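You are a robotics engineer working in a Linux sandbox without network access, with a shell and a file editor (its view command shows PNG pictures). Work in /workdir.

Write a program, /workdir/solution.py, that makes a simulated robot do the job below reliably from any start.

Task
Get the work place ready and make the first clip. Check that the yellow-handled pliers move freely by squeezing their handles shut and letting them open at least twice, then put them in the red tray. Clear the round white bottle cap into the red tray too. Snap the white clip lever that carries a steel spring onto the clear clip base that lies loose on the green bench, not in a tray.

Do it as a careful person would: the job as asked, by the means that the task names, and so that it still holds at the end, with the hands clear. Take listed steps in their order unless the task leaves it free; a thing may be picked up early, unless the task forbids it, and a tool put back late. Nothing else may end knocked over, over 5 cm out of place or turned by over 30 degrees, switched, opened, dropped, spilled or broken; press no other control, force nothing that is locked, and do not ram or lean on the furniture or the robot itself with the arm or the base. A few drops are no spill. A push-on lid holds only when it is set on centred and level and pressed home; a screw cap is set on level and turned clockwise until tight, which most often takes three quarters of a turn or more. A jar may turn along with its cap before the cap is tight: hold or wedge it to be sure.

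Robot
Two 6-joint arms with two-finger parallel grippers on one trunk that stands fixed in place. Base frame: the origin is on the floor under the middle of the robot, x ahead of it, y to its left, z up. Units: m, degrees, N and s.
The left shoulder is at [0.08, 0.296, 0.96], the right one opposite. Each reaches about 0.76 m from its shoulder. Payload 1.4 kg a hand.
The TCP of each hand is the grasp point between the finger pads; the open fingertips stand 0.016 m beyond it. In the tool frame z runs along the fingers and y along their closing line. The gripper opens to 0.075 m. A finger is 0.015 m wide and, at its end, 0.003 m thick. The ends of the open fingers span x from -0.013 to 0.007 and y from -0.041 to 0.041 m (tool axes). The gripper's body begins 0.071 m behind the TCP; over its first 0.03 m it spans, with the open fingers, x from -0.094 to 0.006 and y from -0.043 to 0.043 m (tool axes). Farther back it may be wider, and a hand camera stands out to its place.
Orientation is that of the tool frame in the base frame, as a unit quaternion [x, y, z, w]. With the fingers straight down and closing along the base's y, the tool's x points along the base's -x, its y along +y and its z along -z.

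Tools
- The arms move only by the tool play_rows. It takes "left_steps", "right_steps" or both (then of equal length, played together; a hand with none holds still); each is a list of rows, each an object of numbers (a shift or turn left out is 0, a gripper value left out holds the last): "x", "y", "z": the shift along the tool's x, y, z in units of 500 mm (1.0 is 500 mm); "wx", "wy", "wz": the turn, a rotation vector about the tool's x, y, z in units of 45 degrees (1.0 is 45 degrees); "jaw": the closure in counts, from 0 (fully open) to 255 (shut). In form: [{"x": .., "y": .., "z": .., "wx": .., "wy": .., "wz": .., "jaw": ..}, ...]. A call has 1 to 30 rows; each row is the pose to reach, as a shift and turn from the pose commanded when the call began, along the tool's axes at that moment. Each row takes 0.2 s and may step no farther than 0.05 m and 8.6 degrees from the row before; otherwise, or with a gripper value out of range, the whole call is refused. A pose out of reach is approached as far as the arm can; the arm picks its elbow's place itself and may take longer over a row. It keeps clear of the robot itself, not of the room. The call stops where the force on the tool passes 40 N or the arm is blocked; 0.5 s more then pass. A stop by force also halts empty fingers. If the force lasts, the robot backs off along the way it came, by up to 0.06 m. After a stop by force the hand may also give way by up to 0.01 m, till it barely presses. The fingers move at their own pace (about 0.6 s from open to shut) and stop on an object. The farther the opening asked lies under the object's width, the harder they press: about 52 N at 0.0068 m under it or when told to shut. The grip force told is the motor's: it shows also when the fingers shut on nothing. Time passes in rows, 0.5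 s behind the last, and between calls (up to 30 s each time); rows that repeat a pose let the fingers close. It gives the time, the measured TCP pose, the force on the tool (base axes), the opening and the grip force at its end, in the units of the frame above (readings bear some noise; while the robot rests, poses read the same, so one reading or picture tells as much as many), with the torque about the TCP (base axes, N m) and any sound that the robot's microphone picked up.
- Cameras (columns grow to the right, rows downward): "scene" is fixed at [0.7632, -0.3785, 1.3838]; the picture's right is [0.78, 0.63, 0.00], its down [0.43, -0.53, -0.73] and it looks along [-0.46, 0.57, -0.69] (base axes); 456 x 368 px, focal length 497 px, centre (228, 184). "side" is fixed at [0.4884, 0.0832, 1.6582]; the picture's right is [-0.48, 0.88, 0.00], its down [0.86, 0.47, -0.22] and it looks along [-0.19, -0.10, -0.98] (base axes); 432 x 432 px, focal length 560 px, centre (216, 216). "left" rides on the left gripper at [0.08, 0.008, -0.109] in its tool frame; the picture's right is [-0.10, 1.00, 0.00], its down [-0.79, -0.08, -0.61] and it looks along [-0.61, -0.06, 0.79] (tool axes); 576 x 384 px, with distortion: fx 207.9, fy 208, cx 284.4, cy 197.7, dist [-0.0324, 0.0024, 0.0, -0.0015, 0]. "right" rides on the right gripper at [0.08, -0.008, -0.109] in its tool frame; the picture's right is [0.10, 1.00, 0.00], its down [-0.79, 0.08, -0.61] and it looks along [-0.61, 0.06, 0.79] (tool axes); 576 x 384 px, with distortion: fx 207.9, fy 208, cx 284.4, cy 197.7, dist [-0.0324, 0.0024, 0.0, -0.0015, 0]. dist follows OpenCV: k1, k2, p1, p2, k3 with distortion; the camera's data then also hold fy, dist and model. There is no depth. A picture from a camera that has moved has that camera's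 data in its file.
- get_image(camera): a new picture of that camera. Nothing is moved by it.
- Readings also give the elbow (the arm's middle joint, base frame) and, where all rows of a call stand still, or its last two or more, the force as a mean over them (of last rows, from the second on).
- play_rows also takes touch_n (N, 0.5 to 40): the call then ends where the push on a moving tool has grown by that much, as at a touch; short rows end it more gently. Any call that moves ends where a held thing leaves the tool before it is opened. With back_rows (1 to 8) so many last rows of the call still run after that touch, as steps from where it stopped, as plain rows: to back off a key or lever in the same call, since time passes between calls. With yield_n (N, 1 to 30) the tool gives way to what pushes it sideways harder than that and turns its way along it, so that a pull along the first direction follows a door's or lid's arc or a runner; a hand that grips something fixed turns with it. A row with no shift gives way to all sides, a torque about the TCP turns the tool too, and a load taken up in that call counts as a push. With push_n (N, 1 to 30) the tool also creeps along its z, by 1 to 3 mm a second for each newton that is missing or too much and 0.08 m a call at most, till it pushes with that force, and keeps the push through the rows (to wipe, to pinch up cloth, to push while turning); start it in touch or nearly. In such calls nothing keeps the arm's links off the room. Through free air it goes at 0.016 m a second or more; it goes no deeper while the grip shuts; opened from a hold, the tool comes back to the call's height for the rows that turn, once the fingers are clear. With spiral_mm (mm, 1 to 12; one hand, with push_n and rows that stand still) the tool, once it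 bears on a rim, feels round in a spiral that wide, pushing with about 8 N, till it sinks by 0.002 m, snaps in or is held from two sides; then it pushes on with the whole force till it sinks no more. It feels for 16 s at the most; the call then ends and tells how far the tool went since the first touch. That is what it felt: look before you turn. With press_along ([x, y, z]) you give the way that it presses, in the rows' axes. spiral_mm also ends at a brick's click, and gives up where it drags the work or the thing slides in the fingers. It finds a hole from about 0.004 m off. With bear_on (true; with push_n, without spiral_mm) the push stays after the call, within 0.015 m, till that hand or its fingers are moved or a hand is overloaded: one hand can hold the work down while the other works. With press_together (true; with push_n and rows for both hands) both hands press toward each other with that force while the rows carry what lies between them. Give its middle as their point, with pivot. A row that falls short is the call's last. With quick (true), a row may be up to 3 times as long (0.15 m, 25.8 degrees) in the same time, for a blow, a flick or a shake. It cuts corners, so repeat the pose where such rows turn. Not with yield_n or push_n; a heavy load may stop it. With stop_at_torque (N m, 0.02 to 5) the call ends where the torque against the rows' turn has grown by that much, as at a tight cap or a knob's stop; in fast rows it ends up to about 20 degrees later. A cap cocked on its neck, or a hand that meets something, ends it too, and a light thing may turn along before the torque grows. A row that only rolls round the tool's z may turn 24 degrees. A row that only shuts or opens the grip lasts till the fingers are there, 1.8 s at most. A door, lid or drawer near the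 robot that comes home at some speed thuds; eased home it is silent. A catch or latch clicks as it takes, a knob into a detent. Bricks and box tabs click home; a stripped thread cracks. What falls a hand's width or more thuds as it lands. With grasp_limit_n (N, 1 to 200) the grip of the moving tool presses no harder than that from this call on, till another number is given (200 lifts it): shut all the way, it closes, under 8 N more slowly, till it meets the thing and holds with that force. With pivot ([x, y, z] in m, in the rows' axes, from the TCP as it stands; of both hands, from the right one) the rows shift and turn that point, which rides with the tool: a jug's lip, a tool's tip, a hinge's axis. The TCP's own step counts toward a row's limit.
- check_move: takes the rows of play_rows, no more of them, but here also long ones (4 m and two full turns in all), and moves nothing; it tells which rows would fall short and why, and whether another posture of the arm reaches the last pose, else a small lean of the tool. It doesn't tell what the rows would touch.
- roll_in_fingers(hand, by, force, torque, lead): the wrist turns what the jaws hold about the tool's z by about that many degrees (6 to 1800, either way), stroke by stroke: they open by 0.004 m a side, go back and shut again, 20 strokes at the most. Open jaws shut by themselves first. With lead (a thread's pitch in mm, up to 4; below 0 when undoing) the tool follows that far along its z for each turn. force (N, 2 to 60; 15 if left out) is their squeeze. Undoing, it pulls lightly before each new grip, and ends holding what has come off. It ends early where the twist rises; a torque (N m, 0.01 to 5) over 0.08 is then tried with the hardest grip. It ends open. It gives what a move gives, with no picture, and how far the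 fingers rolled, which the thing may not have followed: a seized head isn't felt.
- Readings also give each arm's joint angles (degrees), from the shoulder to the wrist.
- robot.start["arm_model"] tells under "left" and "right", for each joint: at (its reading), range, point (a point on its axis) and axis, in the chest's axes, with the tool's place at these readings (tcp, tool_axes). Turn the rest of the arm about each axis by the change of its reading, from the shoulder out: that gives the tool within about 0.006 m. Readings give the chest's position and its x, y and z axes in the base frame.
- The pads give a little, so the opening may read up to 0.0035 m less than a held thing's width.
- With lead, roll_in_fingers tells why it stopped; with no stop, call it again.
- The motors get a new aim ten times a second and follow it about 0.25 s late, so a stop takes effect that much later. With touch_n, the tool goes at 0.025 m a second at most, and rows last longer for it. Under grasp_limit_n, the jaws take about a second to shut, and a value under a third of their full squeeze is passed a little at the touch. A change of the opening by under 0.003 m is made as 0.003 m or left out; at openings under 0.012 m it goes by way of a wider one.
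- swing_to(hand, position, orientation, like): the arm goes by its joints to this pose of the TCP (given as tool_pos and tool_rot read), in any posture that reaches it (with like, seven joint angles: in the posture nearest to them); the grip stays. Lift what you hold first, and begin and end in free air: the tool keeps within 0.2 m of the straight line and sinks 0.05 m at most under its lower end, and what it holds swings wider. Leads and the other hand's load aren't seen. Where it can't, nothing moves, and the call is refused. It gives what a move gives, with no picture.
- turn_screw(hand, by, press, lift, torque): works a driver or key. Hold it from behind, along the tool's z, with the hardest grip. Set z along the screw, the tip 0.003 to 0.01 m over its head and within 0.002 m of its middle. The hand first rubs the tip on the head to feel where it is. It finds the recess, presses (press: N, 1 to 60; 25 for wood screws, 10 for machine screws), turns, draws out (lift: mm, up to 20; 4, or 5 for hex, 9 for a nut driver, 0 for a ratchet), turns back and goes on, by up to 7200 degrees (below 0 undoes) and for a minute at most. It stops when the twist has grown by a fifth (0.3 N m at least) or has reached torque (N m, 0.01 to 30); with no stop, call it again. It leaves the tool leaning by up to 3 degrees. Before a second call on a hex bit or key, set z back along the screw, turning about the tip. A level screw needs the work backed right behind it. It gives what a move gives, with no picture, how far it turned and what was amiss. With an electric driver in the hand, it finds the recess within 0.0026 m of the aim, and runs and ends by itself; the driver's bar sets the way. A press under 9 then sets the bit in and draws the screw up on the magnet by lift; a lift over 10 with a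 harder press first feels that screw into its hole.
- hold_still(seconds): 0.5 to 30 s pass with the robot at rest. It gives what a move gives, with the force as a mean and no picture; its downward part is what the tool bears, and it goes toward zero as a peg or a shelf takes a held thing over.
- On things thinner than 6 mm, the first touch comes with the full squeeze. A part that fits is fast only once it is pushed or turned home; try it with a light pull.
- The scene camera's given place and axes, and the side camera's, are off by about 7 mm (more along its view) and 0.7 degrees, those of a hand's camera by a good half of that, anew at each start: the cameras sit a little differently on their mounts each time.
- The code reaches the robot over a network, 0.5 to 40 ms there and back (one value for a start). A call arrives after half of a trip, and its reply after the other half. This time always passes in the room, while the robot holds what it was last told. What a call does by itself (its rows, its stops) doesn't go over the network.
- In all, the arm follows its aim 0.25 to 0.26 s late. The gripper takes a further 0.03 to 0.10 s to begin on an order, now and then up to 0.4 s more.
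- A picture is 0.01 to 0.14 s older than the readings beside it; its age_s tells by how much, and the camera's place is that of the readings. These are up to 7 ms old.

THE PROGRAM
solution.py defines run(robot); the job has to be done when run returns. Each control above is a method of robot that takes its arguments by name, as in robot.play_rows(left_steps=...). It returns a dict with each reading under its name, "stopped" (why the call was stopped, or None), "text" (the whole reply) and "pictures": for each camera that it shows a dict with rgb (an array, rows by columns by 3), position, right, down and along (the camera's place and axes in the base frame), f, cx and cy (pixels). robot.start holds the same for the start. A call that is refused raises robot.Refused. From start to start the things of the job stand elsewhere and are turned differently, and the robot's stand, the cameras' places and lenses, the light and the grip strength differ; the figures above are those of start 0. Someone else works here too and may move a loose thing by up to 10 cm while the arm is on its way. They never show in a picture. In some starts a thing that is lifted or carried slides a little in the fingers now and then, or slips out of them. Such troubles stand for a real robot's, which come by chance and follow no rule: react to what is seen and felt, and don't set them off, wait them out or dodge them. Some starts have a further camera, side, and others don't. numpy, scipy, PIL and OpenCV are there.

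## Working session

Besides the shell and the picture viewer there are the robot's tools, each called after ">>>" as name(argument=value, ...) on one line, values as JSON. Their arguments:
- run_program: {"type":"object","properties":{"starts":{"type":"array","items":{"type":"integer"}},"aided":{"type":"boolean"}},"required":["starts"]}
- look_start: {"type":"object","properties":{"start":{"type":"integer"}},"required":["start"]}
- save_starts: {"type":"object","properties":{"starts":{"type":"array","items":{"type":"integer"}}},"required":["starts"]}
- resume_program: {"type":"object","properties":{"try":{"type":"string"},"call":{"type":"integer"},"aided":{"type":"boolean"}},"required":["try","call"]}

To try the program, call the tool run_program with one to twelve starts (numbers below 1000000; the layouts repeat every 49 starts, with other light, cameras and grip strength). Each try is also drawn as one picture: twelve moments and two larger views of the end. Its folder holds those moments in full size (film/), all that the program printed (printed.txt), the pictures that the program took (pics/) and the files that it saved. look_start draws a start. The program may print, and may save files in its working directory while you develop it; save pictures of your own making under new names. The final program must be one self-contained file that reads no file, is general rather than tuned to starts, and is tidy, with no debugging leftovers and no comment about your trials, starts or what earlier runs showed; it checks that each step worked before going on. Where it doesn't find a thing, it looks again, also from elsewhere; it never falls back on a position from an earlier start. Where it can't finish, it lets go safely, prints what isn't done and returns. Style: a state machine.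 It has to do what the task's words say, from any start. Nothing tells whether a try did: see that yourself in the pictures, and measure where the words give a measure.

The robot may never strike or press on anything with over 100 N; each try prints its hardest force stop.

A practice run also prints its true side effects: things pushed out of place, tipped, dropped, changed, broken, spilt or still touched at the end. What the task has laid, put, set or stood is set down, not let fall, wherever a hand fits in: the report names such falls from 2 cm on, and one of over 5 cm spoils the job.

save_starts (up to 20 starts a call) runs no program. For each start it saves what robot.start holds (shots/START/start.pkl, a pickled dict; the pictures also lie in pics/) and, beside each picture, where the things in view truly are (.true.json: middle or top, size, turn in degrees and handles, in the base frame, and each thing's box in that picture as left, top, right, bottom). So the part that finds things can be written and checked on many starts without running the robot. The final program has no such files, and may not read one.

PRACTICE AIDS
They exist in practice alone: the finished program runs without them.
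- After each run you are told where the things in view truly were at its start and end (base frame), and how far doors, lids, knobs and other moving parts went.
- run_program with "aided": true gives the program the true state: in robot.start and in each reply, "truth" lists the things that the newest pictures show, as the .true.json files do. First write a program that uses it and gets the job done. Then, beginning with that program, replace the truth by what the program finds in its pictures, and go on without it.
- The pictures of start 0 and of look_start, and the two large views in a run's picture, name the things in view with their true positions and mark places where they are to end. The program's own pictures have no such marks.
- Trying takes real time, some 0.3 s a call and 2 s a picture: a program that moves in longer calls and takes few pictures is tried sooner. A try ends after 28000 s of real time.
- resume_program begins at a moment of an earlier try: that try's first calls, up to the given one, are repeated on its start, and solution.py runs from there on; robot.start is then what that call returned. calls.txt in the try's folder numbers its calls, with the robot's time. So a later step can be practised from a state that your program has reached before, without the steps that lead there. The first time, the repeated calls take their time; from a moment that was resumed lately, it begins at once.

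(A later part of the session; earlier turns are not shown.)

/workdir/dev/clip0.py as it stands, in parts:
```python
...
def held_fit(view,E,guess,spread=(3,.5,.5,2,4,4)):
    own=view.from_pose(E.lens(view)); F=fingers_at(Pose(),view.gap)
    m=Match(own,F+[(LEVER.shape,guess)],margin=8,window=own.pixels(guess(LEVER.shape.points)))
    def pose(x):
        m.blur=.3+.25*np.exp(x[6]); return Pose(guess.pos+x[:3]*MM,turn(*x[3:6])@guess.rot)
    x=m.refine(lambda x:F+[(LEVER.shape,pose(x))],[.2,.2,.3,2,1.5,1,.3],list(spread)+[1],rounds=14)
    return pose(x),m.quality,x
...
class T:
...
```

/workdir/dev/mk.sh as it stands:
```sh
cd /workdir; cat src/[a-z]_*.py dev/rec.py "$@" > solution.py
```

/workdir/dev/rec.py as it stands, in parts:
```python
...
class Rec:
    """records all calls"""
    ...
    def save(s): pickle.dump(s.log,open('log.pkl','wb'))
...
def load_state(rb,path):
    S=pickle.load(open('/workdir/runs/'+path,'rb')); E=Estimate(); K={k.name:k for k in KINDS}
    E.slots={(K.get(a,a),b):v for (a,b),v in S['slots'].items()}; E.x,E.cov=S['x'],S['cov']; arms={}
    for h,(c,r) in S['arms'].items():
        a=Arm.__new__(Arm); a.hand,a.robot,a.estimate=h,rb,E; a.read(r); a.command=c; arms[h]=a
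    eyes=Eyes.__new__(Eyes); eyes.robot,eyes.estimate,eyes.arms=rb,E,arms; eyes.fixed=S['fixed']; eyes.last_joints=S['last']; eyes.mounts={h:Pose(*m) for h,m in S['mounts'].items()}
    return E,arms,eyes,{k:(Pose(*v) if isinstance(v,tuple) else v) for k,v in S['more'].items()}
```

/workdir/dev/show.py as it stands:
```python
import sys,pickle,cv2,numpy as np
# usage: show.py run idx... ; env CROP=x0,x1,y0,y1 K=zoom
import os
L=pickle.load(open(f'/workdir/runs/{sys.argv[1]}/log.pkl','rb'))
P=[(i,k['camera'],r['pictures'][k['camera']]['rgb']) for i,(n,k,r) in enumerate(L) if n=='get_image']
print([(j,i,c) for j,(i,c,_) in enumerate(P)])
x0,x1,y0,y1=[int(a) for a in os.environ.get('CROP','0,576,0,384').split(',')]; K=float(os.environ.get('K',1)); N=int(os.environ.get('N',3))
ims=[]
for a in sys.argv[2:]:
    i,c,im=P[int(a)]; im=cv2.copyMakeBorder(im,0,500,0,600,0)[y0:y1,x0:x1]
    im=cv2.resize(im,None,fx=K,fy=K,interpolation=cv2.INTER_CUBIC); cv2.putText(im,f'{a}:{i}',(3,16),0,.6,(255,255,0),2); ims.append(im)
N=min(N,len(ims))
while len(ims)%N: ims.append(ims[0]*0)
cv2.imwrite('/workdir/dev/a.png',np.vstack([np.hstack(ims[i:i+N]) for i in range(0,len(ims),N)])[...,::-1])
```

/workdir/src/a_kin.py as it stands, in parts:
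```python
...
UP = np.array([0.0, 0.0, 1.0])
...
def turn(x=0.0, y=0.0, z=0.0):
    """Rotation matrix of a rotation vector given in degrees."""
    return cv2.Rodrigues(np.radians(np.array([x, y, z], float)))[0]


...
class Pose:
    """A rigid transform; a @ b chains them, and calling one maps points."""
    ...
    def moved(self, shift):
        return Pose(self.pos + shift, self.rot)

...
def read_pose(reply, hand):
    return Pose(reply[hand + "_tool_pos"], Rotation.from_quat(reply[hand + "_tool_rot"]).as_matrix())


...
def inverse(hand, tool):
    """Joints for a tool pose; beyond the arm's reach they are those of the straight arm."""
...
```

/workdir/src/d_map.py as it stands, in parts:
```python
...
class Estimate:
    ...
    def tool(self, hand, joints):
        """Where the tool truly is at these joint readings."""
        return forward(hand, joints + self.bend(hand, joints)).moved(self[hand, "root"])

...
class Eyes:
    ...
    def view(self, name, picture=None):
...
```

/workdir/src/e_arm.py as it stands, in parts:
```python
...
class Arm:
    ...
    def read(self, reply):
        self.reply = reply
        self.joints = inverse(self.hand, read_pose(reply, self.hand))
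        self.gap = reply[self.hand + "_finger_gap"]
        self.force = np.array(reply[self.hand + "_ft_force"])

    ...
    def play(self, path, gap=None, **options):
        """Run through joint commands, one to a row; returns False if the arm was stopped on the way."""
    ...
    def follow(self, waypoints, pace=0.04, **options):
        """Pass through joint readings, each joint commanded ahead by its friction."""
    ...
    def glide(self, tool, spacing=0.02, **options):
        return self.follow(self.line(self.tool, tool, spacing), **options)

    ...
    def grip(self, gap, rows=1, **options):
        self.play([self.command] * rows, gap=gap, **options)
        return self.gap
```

```bash
cd /workdir; cat > dev/t.py <<'EOF'
exec(open('dev/load.py').read())
L=pickle.load(open('runs/029_start3/log.pkl','rb'))
t0=0
for n,k,r in L[1:]:
    if n=='play_rows':
        print(len(k['left_steps']),round(r['time']-t0,2),inverse('left',read_pose(r,'left')),r['left_joint angles'],r['left_ft_force']); t0=r['time']
print(r['text'])
EOF
python3 dev/t.py
```

```text
2 36.1 [-33.11  49.7   78.43  43.9   -1.37  16.6 ] [33.1, 49.7, 0.0, 78.4, 43.9, 88.6, 16.6] [7.4, -4.3, -2.1]
4 1.3 [-33.04  49.7   78.24  44.05  -1.48  16.54] [33.0, 49.7, 0.0, 78.4, 43.9, 88.6, 16.5] [-1.8, 1.2, 0.7]
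4 1.3 [-33.03  49.72  78.28  43.99  -1.48  16.53] [33.0, 49.7, 0.0, 78.4, 43.9, 88.6, 16.5] [-1.5, 1.1, 0.1]
4 1.3 [-33.08  49.66  78.43  43.7   -1.38  16.58] [33.1, 49.7, 0.0, 78.4, 43.7, 88.6, 16.6] [1.2, -0.9, 1.2]
4 1.4 [-33.05  49.57  78.58  43.62  -1.38  16.55] [33.0, 49.7, 0.0, 78.4, 43.8, 88.6, 16.6] [-0.3, 0.2, -0.2]
4 1.3 [-33.05  49.61  78.5   44.03  -1.42  16.55] [33.1, 49.7, 0.0, 78.5, 44.1, 88.6, 16.5] [-3.0, 2.2, -0.5]
4 1.3 [-33.1   49.73  78.6   43.7   -1.37  16.59] [33.1, 49.7, 0.0, 78.8, 43.5, 88.6, 16.6] [1.7, -1.9, 0.0]
4 1.3 [-33.16  49.61  78.94  44.04  -1.24  16.64] [33.1, 49.7, 0.0, 78.8, 44.1, 88.6, 16.6] [-6.6, 4.7, 1.2]
4 1.3 [-33.05  49.67  78.02  44.75  -1.31  16.54] [33.1, 49.7, 0.0, 78.1, 44.6, 88.7, 16.5] [-0.7, 0.5, 1.3]
4 1.3 [-32.99  49.69  77.93  44.3   -1.33  16.6 ] [33.0, 49.7, 0.0, 78.0, 44.2, 88.6, 16.6] [0.0, 0.0, 1.2]
4 1.3 [-32.98  49.72  78.15  44.42  -1.37  16.59] [33.0, 49.7, 0.0, 78.3, 44.3, 88.7, 16.5] [2.7, -2.1, 0.2]
4 1.3 [-33.05  49.7   78.27  44.11  -1.27  16.54] [33.0, 49.7, 0.0, 78.4, 44.0, 88.7, 16.5] [0.9, 0.0, -0.3]
4 1.4 [-33.04  49.7   78.23  44.16  -1.27  16.53] [33.0, 49.7, 0.0, 78.3, 44.1, 88.7, 16.5] [0.7, -1.0, 0.8]
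4 1.3 [-32.99  49.7   78.36  44.28  -1.27  16.59] [33.0, 49.7, 0.0, 78.4, 44.2, 88.7, 16.5] [-2.4, 1.3, 0.3]
4 1.3 [-33.01  49.72  78.28  44.35  -1.27  16.49] [33.0, 49.7, 0.0, 78.3, 44.3, 88.7, 16.5] [-3.7, 2.8, 0.9]
4 1.3 [-32.93  49.69  78.36  44.24  -1.38  16.53] [33.0, 49.7, 0.0, 78.4, 44.1, 88.7, 16.5] [1.9, 0.1, -0.6]
4 1.3 [-33.02  49.69  78.22  44.64  -1.37  16.51] [33.1, 49.7, 0.0, 78.3, 44.6, 88.7, 16.6] [1.6, -0.2, -0.3]
4 1.3 [-32.98  49.67  78.35  44.43  -1.32  16.58] [33.0, 49.7, 0.0, 78.3, 44.4, 88.7, 16.5] [-1.1, 0.4, -0.4]
4 1.3 [-33.07  49.74  78.22  44.27  -1.22  16.55] [33.1, 49.7, 0.0, 78.3, 44.2, 88.7, 16.5] [-0.9, 1.4, 0.4]
4 1.3 [-33.04  49.8   77.89  44.65  -1.27  16.53] [33.0, 49.8, 0.0, 78.0, 44.5, 88.7, 16.5] [2.2, -1.7, 1.0]
4 1.3 [-32.92  49.82  78.02  44.31  -1.43  16.54] [33.0, 49.8, 0.0, 78.0, 44.3, 88.6, 16.5] [1.7, -1.1, 1.5]
6 1.7 [-33.09  49.82  78.16  43.59  -1.28  16.58] [33.1, 49.9, 0.0, 78.1, 43.6, 88.7, 16.5] [-4.0, 3.4, 0.7]
6 1.8 [-33.09  49.82  78.13  43.99  -1.32  16.58] [33.1, 49.9, 0.0, 78.1, 44.0, 88.7, 16.6] [-0.2, -0.5, 0.5]
6 1.7 [-33.13  49.77  78.13  43.97  -1.17  16.61] [33.1, 49.8, 0.0, 78.1, 44.0, 88.7, 16.6] [3.5, -2.6, -0.3]
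6 1.7 [-33.07  49.91  77.74  44.69  -1.26  16.56] [33.1, 49.9, 0.0, 77.8, 44.6, 88.7, 16.5] [-1.9, 1.8, 0.8]
6 1.7 [-33.13  49.88  77.93  44.64  -1.31  16.5 ] [33.1, 49.9, 0.0, 78.0, 44.6, 88.7, 16.5] [3.2, -2.0, -0.9]
6 1.7 [-33.11  49.96  77.72  44.76  -1.31  16.48] [33.1, 49.9, 0.0, 77.9, 44.6, 88.7, 16.5] [-1.6, 0.9, 1.2]
6 2.2 [-33.06  49.88  77.83  44.59  -1.38  16.44] [33.1, 49.9, 0.0, 77.8, 44.5, 88.6, 16.5] [-1.8, 0.8, 1.2]
6 1.7 [-33.03  49.93  77.98  44.28  -1.32  16.52] [33.1, 49.9, 0.0, 78.0, 44.2, 88.7, 16.5] [-1.0, 0.7, -1.9]
6 1.8 [-32.99  49.98  77.78  44.53  -1.38  16.48] [33.0, 50.0, 0.0, 77.8, 44.5, 88.6, 16.5] [-0.6, 0.0, 1.0]
6 1.7 [-33.05  50.06  77.92  44.57  -1.36  16.53] [33.1, 50.0, 0.0, 78.1, 44.4, 88.7, 16.5] [0.2, 0.8, 1.0]
4 1.3 [-33.06  50.04  78.21  43.79  -1.38  16.55] [33.1, 50.0, 0.0, 78.3, 43.7, 88.7, 16.5] [3.4, -0.2, 0.4]
4 1.3 [-32.99  50.04  78.03  44.33  -1.42  16.49] [33.0, 50.0, 0.0, 78.1, 44.3, 88.7, 16.5] [-1.1, 0.8, 0.7]
4 1.3 [-33.02  50.05  78.05  44.19  -1.37  16.51] [33.0, 50.0, 0.0, 78.1, 44.1, 88.6, 16.5] [2.6, -0.8, 1.1]
4 1.3 [-33.03  49.9   78.62  43.93  -1.32  16.51] [33.0, 50.0, 0.0, 78.4, 44.0, 88.7, 16.5] [2.9, -2.1, 0.0]
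4 1.5 [-32.94  49.98  78.58  43.88  -1.32  16.54] [32.9, 50.1, 0.0, 78.5, 43.9, 88.6, 16.5] [-4.5, 3.1, 2.0]
4 1.3 [-32.89  49.97  79.05  43.69  -1.32  16.5 ] [32.9, 50.1, 0.0, 78.9, 43.8, 88.8, 16.5] [-4.2, 2.6, 0.7]
4 1.3 [-32.92  49.93  78.73  43.84  -1.22  16.53] [32.9, 50.0, 0.0, 78.6, 43.9, 88.7, 16.5] [1.6, -1.1, 0.4]
4 1.3 [-32.93  49.98  78.1   44.11  -1.33  16.53] [32.9, 50.0, 0.0, 78.0, 44.2, 88.7, 16.5] [4.3, -4.1, 0.5]
4 1.3 [-32.96  50.02  77.92  44.29  -1.22  16.55] [32.9, 50.1, 0.0, 77.9, 44.3, 88.7, 16.5] [2.1, -1.3, 1.1]
4 1.3 [-33.02  50.05  79.17  43.95  -1.4   16.52] [33.0, 50.1, 0.0, 79.1, 44.0, 88.6, 16.5] [-3.5, 2.1, 0.0]
4 1.3 [-33.01  50.05  78.11  44.19  -1.54  16.29] [33.0, 50.1, 0.0, 78.1, 44.2, 88.5, 16.3] [-1.6, 1.3, 0.8]
4 1.3 [-33.06  50.02  78.05  44.07  -1.18  16.31] [33.0, 50.0, 0.0, 78.0, 44.1, 88.8, 16.3] [-2.4, 1.9, 0.3]
4 1.4 [-32.85  50.09  77.87  44.23  -1.35  16.34] [32.9, 50.0, 0.0, 78.0, 44.1, 88.6, 16.3] [1.9, -2.0, -1.8]
4 1.3 [-33.04  50.08  77.9   44.1   -1.03  16.4 ] [33.1, 50.1, 0.0, 78.0, 44.0, 89.0, 16.4] [0.8, 0.2, 0.0]
4 1.4 [-33.03  50.11  77.87  43.99  -0.99  16.27] [33.0, 50.1, 0.0, 78.0, 43.9, 89.0, 16.3] [2.1, -0.4, 1.1]
4 1.3 [-33.    50.08  77.94  43.96  -0.99  16.24] [33.0, 50.0, 0.0, 78.0, 43.9, 89.0, 16.3] [3.0, -1.5, -0.5]
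4 1.3 [-32.98  49.99  78.12  43.81  -1.09  16.35] [33.0, 50.0, 0.0, 78.1, 43.9, 88.9, 16.3] [0.7, -0.6, -0.5]
4 1.3 [-33.02  50.08  77.94  44.21  -0.97  16.37] [33.0, 50.0, 0.0, 78.1, 44.1, 89.1, 16.4] [-0.7, 0.8, 0.5]
4 1.3 [-32.95  49.96  78.09  44.33  -0.92  16.41] [33.0, 50.0, 0.0, 78.0, 44.3, 89.1, 16.4] [-3.3, 2.3, -0.9]
4 1.3 [-32.96  50.05  78.05  44.07  -0.82  16.42] [33.0, 50.0, 0.0, 78.2, 43.9, 89.2, 16.4] [-0.4, 0.4, -0.2]
time: 106.4
left_tool_pos: [0.4237, 0.0465, 0.7817]
left_tool_rot: [0.144, 0.987, -0.035, 0.059]
left_ft_force: [-0.4, 0.4, -0.2]
left_torque: [0.01, 0.02, -0.01]
left_finger_gap: 0.0142
left_grip_force: 31.9
left_joint angles: [33.0, 50.0, 0.0, 78.2, 43.9, 89.2, 16.4]
left_elbow: [0.2469, 0.1791, 1.1299]
right_tool_pos: [0.3268, -0.3466, 0.997]
right_tool_rot: [0.087, 0.996, -0.002, 0.004]
right_ft_force: [0.9, -0.5, 0.2]
right_torque: [-0.04, 0.0, -0.02]
right_finger_gap: 0.075
right_grip_force: 0.1
right_joint angles: [-9.8, 9.0, 0.0, 91.0, 79.5, 90.2, 0.2]
right_elbow: [0.12, -0.31, 1.2211]
left joints allow a turn about the tool's z of: [140.0, -100.0]
chest position: [-0.0001, 0.0001, 0.96]
chest axes: [[1.0, 0.0, 0.0], [0.0, 1.0, 0.0], [0.0, 0.0, 1.0]]
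```

```bash
cd /workdir; cat > dev/s11.py <<'EOF'
def run(robot):
    rb=Rec(robot); E,arms,eyes,M=load_state(rb,'019_start3/state_behind.pkl'); L=arms['left']; t=T(rb,E,L)
    try:
        L.glide(L.tool.moved(.02*UP)); q0=L.joints.copy(); print(q0)
        J=lambda:np.array(L.reply['left_joint angles'])[[0,1,3,4,5,6]]
        def show(name,out):
            out=np.array(out); print(name); print('  elbow',out[:,2],'pitch',out[:,3],'Fx',out[:,6],'gap %.1f'%(L.gap*1000))
        def test(name,path,n=7):
            out=[]
            for k in range(n):
                if path is None: L.read(rb.hold_still(seconds=.5))
                else: L.play(path)
                out.append(np.r_[J(),L.force])
            show(name,out)
        tri=lambda j,a,n:[q0+np.eye(6)[j]*a*s for s in np.r_[np.linspace(0,1,n+1)[1:],np.linspace(1,0,n+1)[1:]]]
        test('zero',[q0]*4)
        test('side fast',tri(4,2,1)); test('hold',None); test('side slow',tri(4,2,8)); test('roll',tri(5,2,2)); test('hold',None)
        test('shoulder slow',tri(1,-2.5,8)); test('pitch slow',tri(3,2,12)); test('hold',None); test('pitch fast',tri(3,2,1))
    finally:
        rb.save()
EOF
sh dev/mk.sh dev/clip0.py dev/s11.py
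```

```text
(no output)
```

>>> resume_program(try="019_start3", call=30)

```text
start 3: the program ran to its end; ended at 178 s after 71 calls; force stops 0; side effects: lever is still touched; picture: runs/030_start3/film.png
truly, at the start (base frame, m): pliers handle middle [0.347, 0.143, 0.755], turned to -0.0 degrees (shut 0.0, open 18.0); long-nose pliers middle [0.325, 0.157, 0.755], turned -109.0 degrees; reject tray top [0.491, -0.026, 0.754], turned -140.0 degrees; white bottle cap middle [0.576, -0.099, 0.755], turned -50.0 degrees; clear clip base middle [0.419, 0.057, 0.753], turned 157.0 degrees; sprung white clip lever middle [0.416, 0.161, 0.754], turned -135.0 degrees; red reject tray middle [0.491, -0.026, 0.764], turned -140.0 degrees; press lever middle [0.277, 0.531, 0.911], turned to -0.0 degrees (shut 0.0, open 42.0); small blue basket middle [0.548, 0.371, 0.801], turned 151.0 degrees; clip thumb lever middle [0.601, 0.073, 0.758], turned to -0.0 degrees (shut 0.0, open 8.0); spring press middle [0.281, 0.536, 0.789], turned 135.0 degrees; clip thumb lever middle [0.638, 0.107, 0.758], turned to -0.0 degrees (shut 0.0, open 8.0); finished spring clip middle [0.636, 0.105, 0.757], turned -132.0 degrees
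truly, at the end (base frame, m): pliers handle middle [0.347, 0.143, 0.755], turned to -0.0 degrees (shut 0.0, open 18.0); long-nose pliers middle [0.325, 0.157, 0.755], turned -109.0 degrees; reject tray top [0.491, -0.026, 0.754], turned -140.0 degrees; white bottle cap middle [0.576, -0.099, 0.755], turned -50.0 degrees; clear clip base middle [0.419, 0.057, 0.753], turned 157.0 degrees; steel clip spring middle [0.448, 0.044, 0.782], turned 157.0 degrees; sprung white clip lever middle [0.443, 0.046, 0.783], turned 157.0 degrees; red reject tray middle [0.491, -0.026, 0.764], turned -140.0 degrees; finished spring clip middle [0.599, 0.072, 0.757], turned -159.0 degrees; clip thumb lever middle [0.601, 0.073, 0.758], turned to -0.0 degrees (shut 0.0, open 8.0); clip thumb lever middle [0.635, 0.039, 0.758], turned to -0.0 degrees (shut 0.0, open 8.0); finished spring clip middle [0.634, 0.037, 0.757], turned -127.0 degrees; finished spring clip middle [0.636, 0.105, 0.757], turned -132.0 degrees; clip thumb lever middle [0.638, 0.107, 0.758], turned to -0.0 degrees (shut 0.0, open 8.0); yellow parts tray middle [0.653, 0.059, 0.759], turned 135.0 degrees; clip thumb lever middle [0.666, 0.009, 0.758], turned to -0.0 degrees (shut 0.0, open 8.0)
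truly, parts that move: pliers handle turns from 0 (shut) to 18 (open) degrees: -0 at the start, -0 to -0 on the way, -0 at the end; press lever turns from 0 (shut) to 42 (open) degrees: -0 at the start, -0 to -0 on the way, -0 at the end; clip thumb lever turns from 0 (shut) to 8 (open) degrees: -0 at the start, -0 to -0 on the way, -0 at the end; clip thumb lever turns from 0 (shut) to 8 (open) degrees: -0 at the start, -0 to -0 on the way, -0 at the end; clip thumb lever turns from 0 (shut) to 8 (open) degrees: -0 at the start, -0 to -0 on the way, -0 at the end; clip thumb lever turns from 0 (shut) to 8 (open) degrees: -0 at the start, -0 to -0 on the way, -0 at the end
[-31.7   62.32  51.46  63.63  -2.75  15.67]
zero
  elbow [50.8 50.9 50.9 50.9 50.9 50.9 50.9] pitch [63.8 63.8 63.8 63.8 63.8 63.8 63.8] Fx [ 0.   0.   0.1  0.3  0.2 -0.1  0.1] gap 16.0
side fast
  elbow [51.5 51.6 51.5 51.1 50.8 51.4 50.4] pitch [63.3 63.6 63.6 64.  63.9 63.4 64.2] Fx [ 4.9 -6.2  3.2 -8.9  2.2  4.3  3.1] gap 14.2
hold
  elbow [50.4 50.4 50.4 50.4 50.4 50.4 50.4] pitch [64.2 64.2 64.2 64.2 64.2 64.2 64.2] Fx [-1.7 -2.7 -1.7 -0.1 -1.8 -1.2 -2.2] gap 14.2
side slow
  elbow [52.  51.3 51.8 51.  51.1 51.5 51.8] pitch [63.4 63.7 63.5 63.9 63.6 63.3 63.5] Fx [-5.9  4.  -3.6  4.3 -1.8  7.9  2.1] gap 14.2
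roll
  elbow [51.3 51.3 51.2 51.5 51.5 51.5 51.3] pitch [63.8 63.7 63.7 63.5 63.4 63.5 63.8] Fx [ -2.7  -1.    9.1   9.6   9.    4.6 -10.6] gap 14.2
hold
  elbow [51.3 51.3 51.3 51.3 51.2 51.2 51.2] pitch [63.8 63.8 63.8 63.8 63.8 63.8 63.8] Fx [-4.1 -5.6 -3.9 -4.3 -3.7 -4.4 -4.2] gap 14.2
shoulder slow
  elbow [51.9 51.8 51.8 52.  51.4 51.8 51.9] pitch [63.2 63.6 63.3 63.6 63.7 63.4 63.3] Fx [-11.1 -11.8  -1.1 -10.1  -3.9  -3.3  -1.5] gap 14.2
pitch slow
  elbow [51.3 51.5 51.  51.  51.3 51.3 51.3] pitch [63.8 63.5 63.7 63.5 63.7 63.8 64. ] Fx [-1.4  5.8  2.4  5.5  3.5  1.6 -9.7] gap 14.2
hold
  elbow [51.3 51.3 51.3 51.2 51.2 51.2 51.2] pitch [64. 64. 64. 64. 64. 64. 64.] Fx [-3.9 -4.7 -3.9 -4.3 -3.9 -4.3 -3.9] gap 14.2
pitch fast
  elbow [51.5 51.9 51.6 51.5 51.7 51.3 51. ] pitch [63.5 64.  63.5 63.4 63.7 63.8 63.9] Fx [  5.2  -8.7   0.8   1.9 -10.6  -5.2  -7.4] gap 14.2
```

```bash
cd /workdir; cat > dev/t.py <<'EOF'
exec(open('dev/load.py').read())
for run in ('030','029','026','021'):
    L=pickle.load(open(f'runs/{run}_start3/log.pkl','rb'))
    print(run,[(r['time'],round(r['left_finger_gap']*1000,1),r['left_grip_force']) for n,k,r in L[1:] if n=='play_rows'][:14])
L=pickle.load(open(f'runs/019_start3/log.pkl','rb'))
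print([(i,round(r['left_finger_gap']*1000,1),r['left_grip_force']) for i,(n,k,r) in enumerate(L) if n=='play_rows'])
EOF
python3 dev/t.py; grep STATE runs/019_start3/printed.txt
cat > dev/s11.py <<'EOF'
def run(robot):
    rb=Rec(robot); E,arms,eyes,M=load_state(rb,'019_start3/state_behind.pkl'); L=arms['left']; t=T(rb,E,L)
    try:
        L.glide(L.tool.moved(.02*UP)); q0=L.joints.copy(); print(q0)
        J=lambda:np.array(L.reply['left_joint angles'])[[0,1,3,4,5,6]]
        def show(name,out):
            out=np.array(out); print(name); print('  elbow',out[:,2],'pitch',out[:,3],'Fx',out[:,6],'gap %.1f'%(L.gap*1000))
        def test(name,path,n=6):
            out=[]
            for k in range(n):
                if path is None: L.read(rb.hold_still(seconds=.5))
                else: L.play(path)
                out.append(np.r_[J(),L.force])
            show(name,out)
        tri=lambda j,a,n:[q0+np.eye(6)[j]*a*s for s in np.r_[np.linspace(0,1,n+1)[1:],np.linspace(1,0,n+1)[1:]]]
        test('roll',tri(5,2,2)); L.grip(0,rows=4,grasp_limit_n=15); test('roll 15',tri(5,2,2)); L.grip(0,rows=4,grasp_limit_n=7); test('roll 7',tri(5,2,2))
        L.grip(0,rows=4,grasp_limit_n=200); test('roll 200',tri(5,2,2));
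        L.grip(.03,rows=4); test('roll open',tri(5,2,2));test('side open',tri(4,2,1))
    finally:
        rb.save()
EOF
sh dev/mk.sh dev/clip0.py dev/s11.py
```

```text
030 [(35.6, 16.0, 32.2), (37.0, 16.0, 32.2), (38.3, 16.0, 32.2), (39.6, 16.0, 32.5), (40.9, 16.0, 32.3), (42.2, 16.0, 32.6), (43.5, 16.0, 33.1), (44.8, 16.0, 32.9), (45.8, 16.0, 32.0), (46.7, 16.0, 32.8), (47.6, 16.0, 32.6), (48.6, 16.0, 32.7), (50.1, 14.2, 32.6), (51.0, 14.2, 32.6)]
029 [(36.1, 16.0, 32.1), (37.4, 16.0, 32.3), (38.7, 16.0, 32.4), (40.0, 16.0, 32.4), (41.4, 16.0, 32.2), (42.7, 16.0, 32.5), (44.0, 16.0, 32.0), (45.3, 16.0, 32.0), (46.6, 16.0, 32.9), (47.9, 16.0, 32.1), (49.2, 16.0, 32.4), (50.5, 16.0, 32.6), (51.9, 16.0, 32.3), (53.2, 16.0, 32.7)]
026 [(36.2, 16.0, 32.2), (36.9, 16.0, 32.3), (38.8, 16.0, 32.6), (39.6, 16.0, 32.5), (40.4, 16.0, 32.3), (41.2, 16.0, 31.9), (42.0, 16.0, 32.6), (43.2, 16.0, 32.1), (44.5, 16.0, 32.1), (45.2, 16.0, 32.3), (46.0, 16.0, 31.8), (46.9, 16.0, 32.0), (47.7, 16.0, 32.4), (48.5, 16.0, 32.3)]
021 [(55.5, 16.0, 32.6), (56.6, 16.0, 32.3), (57.6, 16.0, 32.2), (58.7, 16.0, 32.3), (59.7, 16.0, 32.3), (60.7, 16.0, 32.6), (61.7, 16.0, 32.4), (62.7, 16.0, 32.9), (63.8, 16.0, 32.1), (64.8, 16.0, 31.5), (65.9, 16.0, 32.5), (67.0, 16.0, 32.4)]
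[(1, 75.0, 0.1), (2, 75.0, 0.0), (4, 75.0, 0.0), (6, 30.4, 0.1), (8, 30.4, 0.1), (10, 30.4, 0.1), (11, 30.4, 0.1), (12, 30.4, 0.1), (13, 30.4, 0.1), (14, 30.4, 0.2), (15, 30.2, 0.1), (17, 30.4, 0.6), (18, 30.4, 0.0), (19, 30.4, 0.1), (20, 30.4, 0.0), (21, 30.4, 0.0), (23, 16.6, 7.9), (25, 16.0, 32.3), (27, 16.0, 32.6), (29, 16.0, 33.1)]
STATE open call 22
STATE behind call 30
```

>>> resume_program(try="019_start3", call=30)

```text
start 3: the program ran to its end; ended at 87 s after 41 calls; force stops 0; side effects: none; picture: runs/031_start3/film.png
truly, at the start (base frame, m): pliers handle middle [0.347, 0.143, 0.755], turned to -0.0 degrees (shut 0.0, open 18.0); long-nose pliers middle [0.325, 0.157, 0.755], turned -109.0 degrees; reject tray top [0.491, -0.026, 0.754], turned -140.0 degrees; white bottle cap middle [0.576, -0.099, 0.755], turned -50.0 degrees; clear clip base middle [0.419, 0.057, 0.753], turned 157.0 degrees; sprung white clip lever middle [0.416, 0.161, 0.754], turned -135.0 degrees; red reject tray middle [0.491, -0.026, 0.764], turned -140.0 degrees; press lever middle [0.277, 0.531, 0.911], turned to -0.0 degrees (shut 0.0, open 42.0); small blue basket middle [0.548, 0.371, 0.801], turned 151.0 degrees; clip thumb lever middle [0.601, 0.073, 0.758], turned to -0.0 degrees (shut 0.0, open 8.0); spring press middle [0.281, 0.536, 0.789], turned 135.0 degrees; clip thumb lever middle [0.638, 0.107, 0.758], turned to -0.0 degrees (shut 0.0, open 8.0); finished spring clip middle [0.636, 0.105, 0.757], turned -132.0 degrees
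truly, at the end (base frame, m): pliers handle middle [0.347, 0.143, 0.755], turned to -0.0 degrees (shut 0.0, open 18.0); long-nose pliers middle [0.325, 0.157, 0.755], turned -109.0 degrees; reject tray top [0.491, -0.026, 0.754], turned -140.0 degrees; white bottle cap middle [0.576, -0.099, 0.755], turned -50.0 degrees; clear clip base middle [0.342, 0.014, 0.753], turned 170.0 degrees; steel clip spring middle [0.451, 0.043, 0.754], turned 157.0 degrees; sprung white clip lever middle [0.446, 0.045, 0.754], turned 157.0 degrees; red reject tray middle [0.491, -0.026, 0.764], turned -140.0 degrees; finished spring clip middle [0.599, 0.072, 0.757], turned -159.0 degrees; clip thumb lever middle [0.601, 0.073, 0.758], turned to -0.0 degrees (shut 0.0, open 8.0); clip thumb lever middle [0.635, 0.039, 0.758], turned to -0.0 degrees (shut 0.0, open 8.0); finished spring clip middle [0.634, 0.037, 0.757], turned -127.0 degrees; finished spring clip middle [0.636, 0.105, 0.757], turned -132.0 degrees; clip thumb lever middle [0.638, 0.107, 0.758], turned to -0.0 degrees (shut 0.0, open 8.0); yellow parts tray middle [0.653, 0.059, 0.759], turned 135.0 degrees; clip thumb lever middle [0.666, 0.009, 0.758], turned to -0.0 degrees (shut 0.0, open 8.0)
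truly, parts that move: pliers handle turns from 0 (shut) to 18 (open) degrees: -0 at the start, -0 to -0 on the way, -0 at the end; press lever turns from 0 (shut) to 42 (open) degrees: -0 at the start, -0 to -0 on the way, -0 at the end; clip thumb lever turns from 0 (shut) to 8 (open) degrees: -0 at the start, -0 to -0 on the way, -0 at the end; clip thumb lever turns from 0 (shut) to 8 (open) degrees: -0 at the start, -0 to -0 on the way, -0 at the end; clip thumb lever turns from 0 (shut) to 8 (open) degrees: -0 at the start, -0 to -0 on the way, -0 at the end; clip thumb lever turns from 0 (shut) to 8 (open) degrees: -0 at the start, -0 to -0 on the way, -0 at the end
[-31.7   62.32  51.46  63.63  -2.75  15.67]
roll
  elbow [50.9 51.6 52.1 51.  51.1 51.9] pitch [63.9 63.5 63.1 64.1 63.8 63.6] Fx [-3.4  0.1  0.4 -7.7  0.  -5.8] gap 16.0
roll 15
  elbow [51.9 51.5 51.7 51.3 51.4 51.2] pitch [63.4 63.4 63.7 63.5 63.7 63.7] Fx [-9.  -4.3 -3.7  5.6 -3.7  3. ] gap 16.4
roll 7
  elbow [51.4 51.6 51.3 51.5 51.4 50.9] pitch [63.6 63.4 63.8 63.5 63.5 64. ] Fx [ 4.8  6.6  3.9 -4.1 -0.7  4.1] gap 16.6
roll 200
  elbow [51.3 51.3 51.3 51.4 51.5 51.2] pitch [63.4 63.5 63.5 63.6 63.7 63.8] Fx [ 5.7  7.1  9.7  2.7 -2.1 -6.2] gap 15.8
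roll open
  elbow [51.9 51.9 52.  51.9 51.7 51.8] pitch [63.4 63.3 63.3 63.4 63.3 63.5] Fx [-0.7  0.8 -3.6 -4.9  3.3 -6. ] gap 29.8
side open
  elbow [50.9 51.1 51.  51.1 51.5 51.6] pitch [64.  64.  63.8 63.6 63.3 63.7] Fx [ 2.7  4.8  0.5 -5.1 10.5 -8.8] gap 29.8
```

```bash
cd /workdir; cat > dev/s11.py <<'EOF'
def run(robot):
    rb=Rec(robot); E,arms,eyes,M=load_state(rb,'019_start3/state_behind.pkl'); L=arms['left']; t=T(rb,E,L)
    try:
        L.glide(L.tool.moved(.04*UP))
        J=lambda:np.array(L.reply['left_joint angles'])[[0,1,3,4,5,6]]
        def test(name,path,n=10):
            out=[]
            for k in range(n):
                L.play(path(k)); p=np.array(L.reply['left_tool_pos'])@turn(z=q0[0])*1000
                out.append(np.r_[J(),L.force@turn(z=q0[0]),p,L.reply['time']])
            out=np.array(out); d=np.diff(out,axis=0)
            print(name,'rms step q',np.sqrt((d[:,:6]**2).mean(0)),'pos',np.sqrt((d[:,9:12]**2).mean(0)),'F',np.sqrt((d[:,6:9]**2).mean(0)))
        e=np.eye(6)
        for q0 in ([-33,52,70,50,0,15],[-33,35,105,35,0,15]):
            q0=np.array(q0,float); L.follow([q0]); L.play([q0]*3); print(q0)
            for a in (.002,.03,.3,2):
                test('roll %g'%a,lambda k:[q0+e[5]*a*(k%2)]*3)
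            test('roll 2 one row',lambda k:[q0+e[5]*2*(k%2)])
            test('shoulder .1',lambda k:[q0+e[1]*.1*(k%2)]*3)
    finally:
        rb.save()
EOF
sh dev/mk.sh dev/clip0.py dev/s11.py
```

```text
(no output)
```

>>> resume_program(try="019_start3", call=30)

```text
start 3: the program ran to its end; ended at 166 s after 125 calls; force stops 0; side effects: lever is still touched; picture: runs/032_start3/film.png
truly, at the start (base frame, m): pliers handle middle [0.347, 0.143, 0.755], turned to -0.0 degrees (shut 0.0, open 18.0); long-nose pliers middle [0.325, 0.157, 0.755], turned -109.0 degrees; reject tray top [0.491, -0.026, 0.754], turned -140.0 degrees; white bottle cap middle [0.576, -0.099, 0.755], turned -50.0 degrees; clear clip base middle [0.419, 0.057, 0.753], turned 157.0 degrees; sprung white clip lever middle [0.416, 0.161, 0.754], turned -135.0 degrees; red reject tray middle [0.491, -0.026, 0.764], turned -140.0 degrees; press lever middle [0.277, 0.531, 0.911], turned to -0.0 degrees (shut 0.0, open 42.0); small blue basket middle [0.548, 0.371, 0.801], turned 151.0 degrees; clip thumb lever middle [0.601, 0.073, 0.758], turned to -0.0 degrees (shut 0.0, open 8.0); spring press middle [0.281, 0.536, 0.789], turned 135.0 degrees; clip thumb lever middle [0.638, 0.107, 0.758], turned to -0.0 degrees (shut 0.0, open 8.0); finished spring clip middle [0.636, 0.105, 0.757], turned -132.0 degrees
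truly, at the end (base frame, m): pliers handle middle [0.347, 0.143, 0.755], turned to -0.0 degrees (shut 0.0, open 18.0); long-nose pliers middle [0.325, 0.157, 0.755], turned -109.0 degrees; reject tray top [0.491, -0.026, 0.754], turned -140.0 degrees; white bottle cap middle [0.576, -0.099, 0.755], turned -50.0 degrees; clear clip base middle [0.419, 0.057, 0.753], turned 157.0 degrees; steel clip spring middle [0.354, 0.106, 0.767], turned 155.0 degrees; sprung white clip lever middle [0.349, 0.108, 0.768], turned 155.0 degrees; red reject tray middle [0.491, -0.026, 0.764], turned -140.0 degrees; finished spring clip middle [0.599, 0.072, 0.757], turned -159.0 degrees; clip thumb lever middle [0.601, 0.073, 0.758], turned to -0.0 degrees (shut 0.0, open 8.0); finished spring clip middle [0.636, 0.105, 0.757], turned -132.0 degrees; clip thumb lever middle [0.638, 0.107, 0.758], turned to -0.0 degrees (shut 0.0, open 8.0); finished spring clip middle [0.634, 0.037, 0.757], turned -127.0 degrees; clip thumb lever middle [0.635, 0.039, 0.758], turned to -0.0 degrees (shut 0.0, open 8.0); yellow parts tray middle [0.653, 0.059, 0.759], turned 135.0 degrees; finished spring clip middle [0.668, 0.073, 0.757], turned -138.0 degrees
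truly, parts that move: pliers handle turns from 0 (shut) to 18 (open) degrees: -0 at the start, -0 to -0 on the way, -0 at the end; press lever turns from 0 (shut) to 42 (open) degrees: -0 at the start, -0 to -0 on the way, -0 at the end; clip thumb lever turns from 0 (shut) to 8 (open) degrees: -0 at the start, -0 to -0 on the way, -0 at the end; clip thumb lever turns from 0 (shut) to 8 (open) degrees: -0 at the start, -0 to -0 on the way, -0 at the end; clip thumb lever turns from 0 (shut) to 8 (open) degrees: -0 at the start, -0 to -0 on the way, -0 at the end; clip thumb lever turns from 0 (shut) to 8 (open) degrees: -0 at the start, -0 to -0 on the way, -0 at the end
[-33.  52.  70.  50.   0.  15.]
roll 0.002 rms step q [0.   0.03 0.03 0.   0.   0.  ] pos [0.03 0.02 0.03] F [0.68 0.44 0.91]
roll 0.03 rms step q [0.03 0.   0.07 0.07 0.   0.03] pos [0.19 0.19 0.27] F [1.35 0.6  0.54]
roll 0.3 rms step q [0.   0.   0.07 0.17 0.   0.07] pos [0.16 0.04 0.4 ] F [1.02 0.62 0.54]
roll 2 rms step q [0.07 0.   0.27 0.4  0.03 1.35] pos [0.62 1.23 1.21] F [3.95 0.76 0.68]
roll 2 one row rms step q [0.13 0.06 0.21 0.37 0.09 1.49] pos [0.52 1.68 0.75] F [7.51 1.26 0.65]
shoulder .1 rms step q [0.   0.   0.   0.07 0.   0.  ] pos [0.19 0.18 0.08] F [1.75 0.42 0.7 ]
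[-33.  35. 105.  35.   0.  15.]
roll 0.002 rms step q [0.   0.03 0.03 0.03 0.   0.  ] pos [0.07 0.05 0.06] F [0.5  0.8  0.37]
roll 0.03 rms step q [0.03 0.   0.   0.03 0.   0.  ] pos [0.08 0.2  0.11] F [0.63 0.58 0.43]
roll 0.3 rms step q [0.03 0.   0.   0.03 0.   0.  ] pos [0.13 0.11 0.08] F [0.73 0.66 0.87]
roll 2 rms step q [0.08 0.03 0.05 0.11 0.07 1.38] pos [0.48 1.13 0.27] F [1.55 0.48 0.87]
roll 2 one row rms step q [0.07 0.05 0.03 0.25 0.11 1.38] pos [0.78 1.41 0.18] F [2.14 0.88 0.66]
shoulder .1 rms step q [0.05 0.   0.05 0.09 0.   0.  ] pos [0.31 0.17 0.06] F [1.05 1.05 0.69]
```

```bash
cd /workdir; python3 - <<'EOF'
s=open('dev/s11.py').read()
a=s.index("        for q0 in"); b=s.index("    finally")
s=s[:a]+'''        ramp=lambda j,a,n:(lambda k:[q0+e[j]*a*(s if k%2==0 else 1-s) for s in np.linspace(0,1,n+1)[1:]]+[q0+e[j]*a*(1-k%2)]*2)
        for q0 in ([-33,52,70,50,0,15],):
            q0=np.array(q0,float); L.follow([q0]); L.play([q0]*3); print(q0)
            for j,a,n in ((5,2,28),(5,2,10),(5,2,4),(5,.7,1),(5,6,1),(1,-.6,28),(1,-.6,8),(1,-.6,1),(0,.2,1),(4,.3,1)):
                test('j%d %g in %d'%(j,a,n),ramp(j,a,n),n=10)
'''+s[b:]
open('dev/s11.py','w').write(s)
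EOF
sh dev/mk.sh dev/clip0.py dev/s11.py
```

```text
(no output)
```

>>> resume_program(try="019_start3", call=30)

```text
start 3: the program ran to its end; ended at 296 s after 103 calls; force stops 0; side effects: lever is still touched; picture: runs/033_start3/film.png
truly, at the start (base frame, m): pliers handle middle [0.347, 0.143, 0.755], turned to -0.0 degrees (shut 0.0, open 18.0); long-nose pliers middle [0.325, 0.157, 0.755], turned -109.0 degrees; reject tray top [0.491, -0.026, 0.754], turned -140.0 degrees; white bottle cap middle [0.576, -0.099, 0.755], turned -50.0 degrees; clear clip base middle [0.419, 0.057, 0.753], turned 157.0 degrees; sprung white clip lever middle [0.416, 0.161, 0.754], turned -135.0 degrees; red reject tray middle [0.491, -0.026, 0.764], turned -140.0 degrees; press lever middle [0.277, 0.531, 0.911], turned to -0.0 degrees (shut 0.0, open 42.0); small blue basket middle [0.548, 0.371, 0.801], turned 151.0 degrees; clip thumb lever middle [0.601, 0.073, 0.758], turned to -0.0 degrees (shut 0.0, open 8.0); spring press middle [0.281, 0.536, 0.789], turned 135.0 degrees; clip thumb lever middle [0.638, 0.107, 0.758], turned to -0.0 degrees (shut 0.0, open 8.0); finished spring clip middle [0.636, 0.105, 0.757], turned -132.0 degrees
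truly, at the end (base frame, m): pliers handle middle [0.347, 0.143, 0.755], turned to -0.0 degrees (shut 0.0, open 18.0); long-nose pliers middle [0.325, 0.157, 0.755], turned -109.0 degrees; reject tray top [0.491, -0.026, 0.754], turned -140.0 degrees; white bottle cap middle [0.576, -0.099, 0.755], turned -50.0 degrees; clear clip base middle [0.419, 0.057, 0.753], turned 157.0 degrees; steel clip spring middle [0.44, 0.048, 0.784], turned 156.0 degrees; sprung white clip lever middle [0.436, 0.05, 0.784], turned 156.0 degrees; red reject tray middle [0.491, -0.026, 0.764], turned -140.0 degrees; finished spring clip middle [0.599, 0.072, 0.757], turned -159.0 degrees; clip thumb lever middle [0.601, 0.073, 0.758], turned to -0.0 degrees (shut 0.0, open 8.0); clip thumb lever middle [0.635, 0.039, 0.758], turned to -0.0 degrees (shut 0.0, open 8.0); finished spring clip middle [0.634, 0.037, 0.757], turned -127.0 degrees; finished spring clip middle [0.636, 0.105, 0.757], turned -132.0 degrees; clip thumb lever middle [0.638, 0.107, 0.758], turned to -0.0 degrees (shut 0.0, open 8.0); yellow parts tray middle [0.653, 0.059, 0.759], turned 135.0 degrees; clip thumb lever middle [0.666, 0.009, 0.758], turned to -0.0 degrees (shut 0.0, open 8.0)
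truly, parts that move: pliers handle turns from 0 (shut) to 18 (open) degrees: -0 at the start, -0 to -0 on the way, -0 at the end; press lever turns from 0 (shut) to 42 (open) degrees: -0 at the start, -0 to -0 on the way, -0 at the end; clip thumb lever turns from 0 (shut) to 8 (open) degrees: -0 at the start, -0 to -0 on the way, -0 at the end; clip thumb lever turns from 0 (shut) to 8 (open) degrees: -0 at the start, -0 to -0 on the way, -0 at the end; clip thumb lever turns from 0 (shut) to 8 (open) degrees: -0 at the start, -0 to -0 on the way, -0 at the end; clip thumb lever turns from 0 (shut) to 8 (open) degrees: -0 at the start, -0 to -0 on the way, -0 at the end
[-33.  52.  70.  50.   0.  15.]
j5 2 in 28 rms step q [0.06 0.05 0.22 0.21 0.   1.17] pos [0.47 1.22 0.77] F [1.85 0.63 0.52]
j5 2 in 10 rms step q [0.07 0.03 0.19 0.16 0.05 1.24] pos [0.77 1.23 0.75] F [1.98 0.56 1.03]
j5 2 in 4 rms step q [0.06 0.   0.21 0.15 0.03 1.39] pos [0.68 0.95 0.8 ] F [3.46 0.84 0.58]
j5 0.7 in 1 rms step q [0.07 0.03 0.   0.06 0.   0.3 ] pos [0.08 0.24 0.07] F [2.26 0.48 0.59]
j5 6 in 1 rms step q [0.07 0.   0.16 0.23 0.07 5.4 ] pos [0.95 3.91 0.72] F [3.5  0.66 0.55]
j1 -0.6 in 28 rms step q [0.   0.06 0.53 0.72 0.   0.03] pos [0.99 0.29 2.57] F [6.32 0.78 0.88]
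j1 -0.6 in 8 rms step q [0.1  0.07 0.42 0.5  0.05 0.03] pos [1.26 0.57 2.12] F [3.53 0.8  1.22]
j1 -0.6 in 1 rms step q [0.07 0.   0.06 0.19 0.   0.03] pos [0.28 0.44 0.54] F [1.74 0.45 1.08]
j0 0.2 in 1 rms step q [0.12 0.   0.   0.   0.   0.09] pos [0.07 0.78 0.17] F [1.51 0.29 0.43]
j4 0.3 in 1 rms step q [0.07 0.   0.   0.   0.   0.07] pos [0.05 0.48 0.06] F [2.43 0.45 0.37]
```

```bash
cd /workdir; grep -E "held|guess|TRUE" runs/019_start3/printed.txt; cat > dev/t.py <<'EOF'
exec(open('dev/load.py').read()); exec(open('dev/rec.py').read()); exec(open('dev/clip0.py').read())
class RB: pass
E,arms,eyes,M=load_state(RB(),'019_start3/state_behind.pkl'); L=arms['left']
for run,idx in (('026',range(0,600,37)),('028',range(0,138,12))):
  log=pickle.load(open(f'runs/{run}_start3/log.pkl','rb')); last=None
  for i,(n,k,r) in enumerate(log):
    if n=='play_rows': L.read(r)
    if n=='get_image' and (i in idx or i-1 in idx):
        v=eyes.view('left',r['pictures']['left']); guess=Pose([.0058,0,.0127],turn(x=180)@turn(y=-5.9))
        h,q,x=held_fit(v,E,guess,(3,.5,.3,.3,.3,6)); print(run,i,x,round(q,3),L.gap)
EOF
python3 dev/t.py
```

```text
guess pos [  5.82   0.21 -12.7 ] rot [ 0.15 -5.95 -0.3 ]
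TRUE rel [ 46.2  -94.56   0.  ] 68 13 base [419.  57. 753.] 157 0
TRUE rel [ 46.2  -94.56   0.  ] 68 13 base [419.  57. 753.] 157 0
TRUE rel [ 46.2  -94.56  18.  ] 68 13 base [419.  57. 753.] 157 0
held pos [  6.08   0.06 -12.07] rot [-0.27 -0.41  0.69] 0.9242803770298322 [ 0.25 -0.06 -0.63 -0.3  -4.59 -0.68  0.97] world tilt 18.512739334294352
TRUE rel [-29.89   0.24  13.  ] 0 6 base [419.  57. 753.] 157 0
held pos [  6.14   0.04 -12.41] rot [-0.2  -0.46 -1.82] 0.9262082572988592 [ 0.32 -0.04 -0.29 -0.12 -4.54  1.83  0.48] world tilt 0.034241089704206286
026 1 [-0.31 -0.09 -0.27  0.07 -0.25  1.82  0.76] 0.923 0.016
026 37 [-0.47 -0.18 -0.16 -0.02 -0.14  2.59  0.85] 0.897 0.016
026 74 [ 0.17 -0.1  -0.13  0.07 -0.12  1.69  0.45] 0.869 0.016
026 112 [-0.27 -0.15 -0.07 -0.01 -0.12  1.72  0.43] 0.88 0.016
026 185 [-0.01 -0.11 -0.28  0.03 -0.16  2.08  0.61] 0.882 0.016
026 223 [-0.26 -0.2  -0.05 -0.01 -0.17  2.02  0.52] 0.876 0.016
026 260 [-0.26 -0.21 -0.16 -0.09 -0.13  1.51  0.37] 0.874 0.016
026 333 [-0.24 -0.2  -0.   -0.02 -0.14  2.29  0.38] 0.864 0.016
026 370 [ 0.23 -0.15 -0.44  0.01 -0.17  2.16  0.43] 0.86 0.016
026 407 [ 0.1  -0.21 -0.26  0.   -0.14  1.78  0.5 ] 0.879 0.016
026 445 [-0.04 -0.22 -0.32 -0.07 -0.22  1.98  0.43] 0.877 0.016
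026 482 [ 0.05 -0.23 -0.37  0.   -0.19  1.74  0.31] 0.884 0.016
026 519 [-0.06 -0.24 -0.28 -0.04 -0.2   1.14  0.32] 0.869 0.016
028 1 [-0.47 -0.11 -0.07 -0.01 -0.25  1.84  0.82] 0.922 0.016
028 12 [-0.18 -0.18 -0.29 -0.12 -0.4   0.9   0.55] 0.878 0.016
028 36 [-0.62 -0.22  0.06 -0.06 -0.14  2.28  0.64] 0.882 0.016
028 48 [-0.09 -0.39 -0.37 -0.07 -0.31  2.34  0.12] 0.815 0.016
028 60 [-0.23 -0.36 -0.04  0.11 -0.24  4.06  0.54] 0.866 0.016
028 72 [ 1.69 -0.06 -0.81  0.02 -0.22 -0.84  0.87] 0.815 0.0142
028 84 [ 1.39 -0.27 -0.44 -0.02 -0.14 -0.42  0.75] 0.8 0.0142
028 96 [ 1.08 -0.38  0.02  0.   -0.23  0.58  0.28] 0.792 0.0142
028 108 [ 1.13 -0.27 -0.12  0.05 -0.25  0.92  0.56] 0.876 0.0142
028 120 [ 1.7  -0.17 -0.72  0.05 -0.22 -0.06  0.57] 0.837 0.0142
028 133 [ 1.57 -0.18 -0.5   0.11 -0.31  0.38  0.58] 0.835 0.0142
```

```bash
cd /workdir; cat > dev/t.py <<'EOF'
exec(open('dev/load.py').read())
for run in ('028','027','026','025','024','023','022','020'):
  log=pickle.load(open(f'runs/{run}_start3/log.pkl','rb')); g=0; out=[]
  for i,(n,k,r) in enumerate(log):
    if n=='play_rows' and abs(r['left_finger_gap']-g)>.00025: g=r['left_finger_gap']; out.append((i,r['time'],g))
  print(run,out,len(log))
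EOF
python3 dev/t.py; CROP=255,325,155,215 K=6 N=3 python3 dev/show.py 028_start3 11 20 25 30 39 48 | cut -c1-10
```

```text
028 [(2, 36.5, 0.016), (69, 88.3, 0.0142)] 139
027 [(2, 36.4, 0.016)] 202
026 [(2, 36.2, 0.016)] 548
025 [(2, 36.1, 0.016)] 42
024 [(2, 36.0, 0.016)] 75
023 [(2, 36.0, 0.016)] 75
022 [(2, 36.0, 0.016), (67, 71.5, 0.0142)] 209
020 [(2, 36.0, 0.016)] 48
[(0, 1, 'l
```

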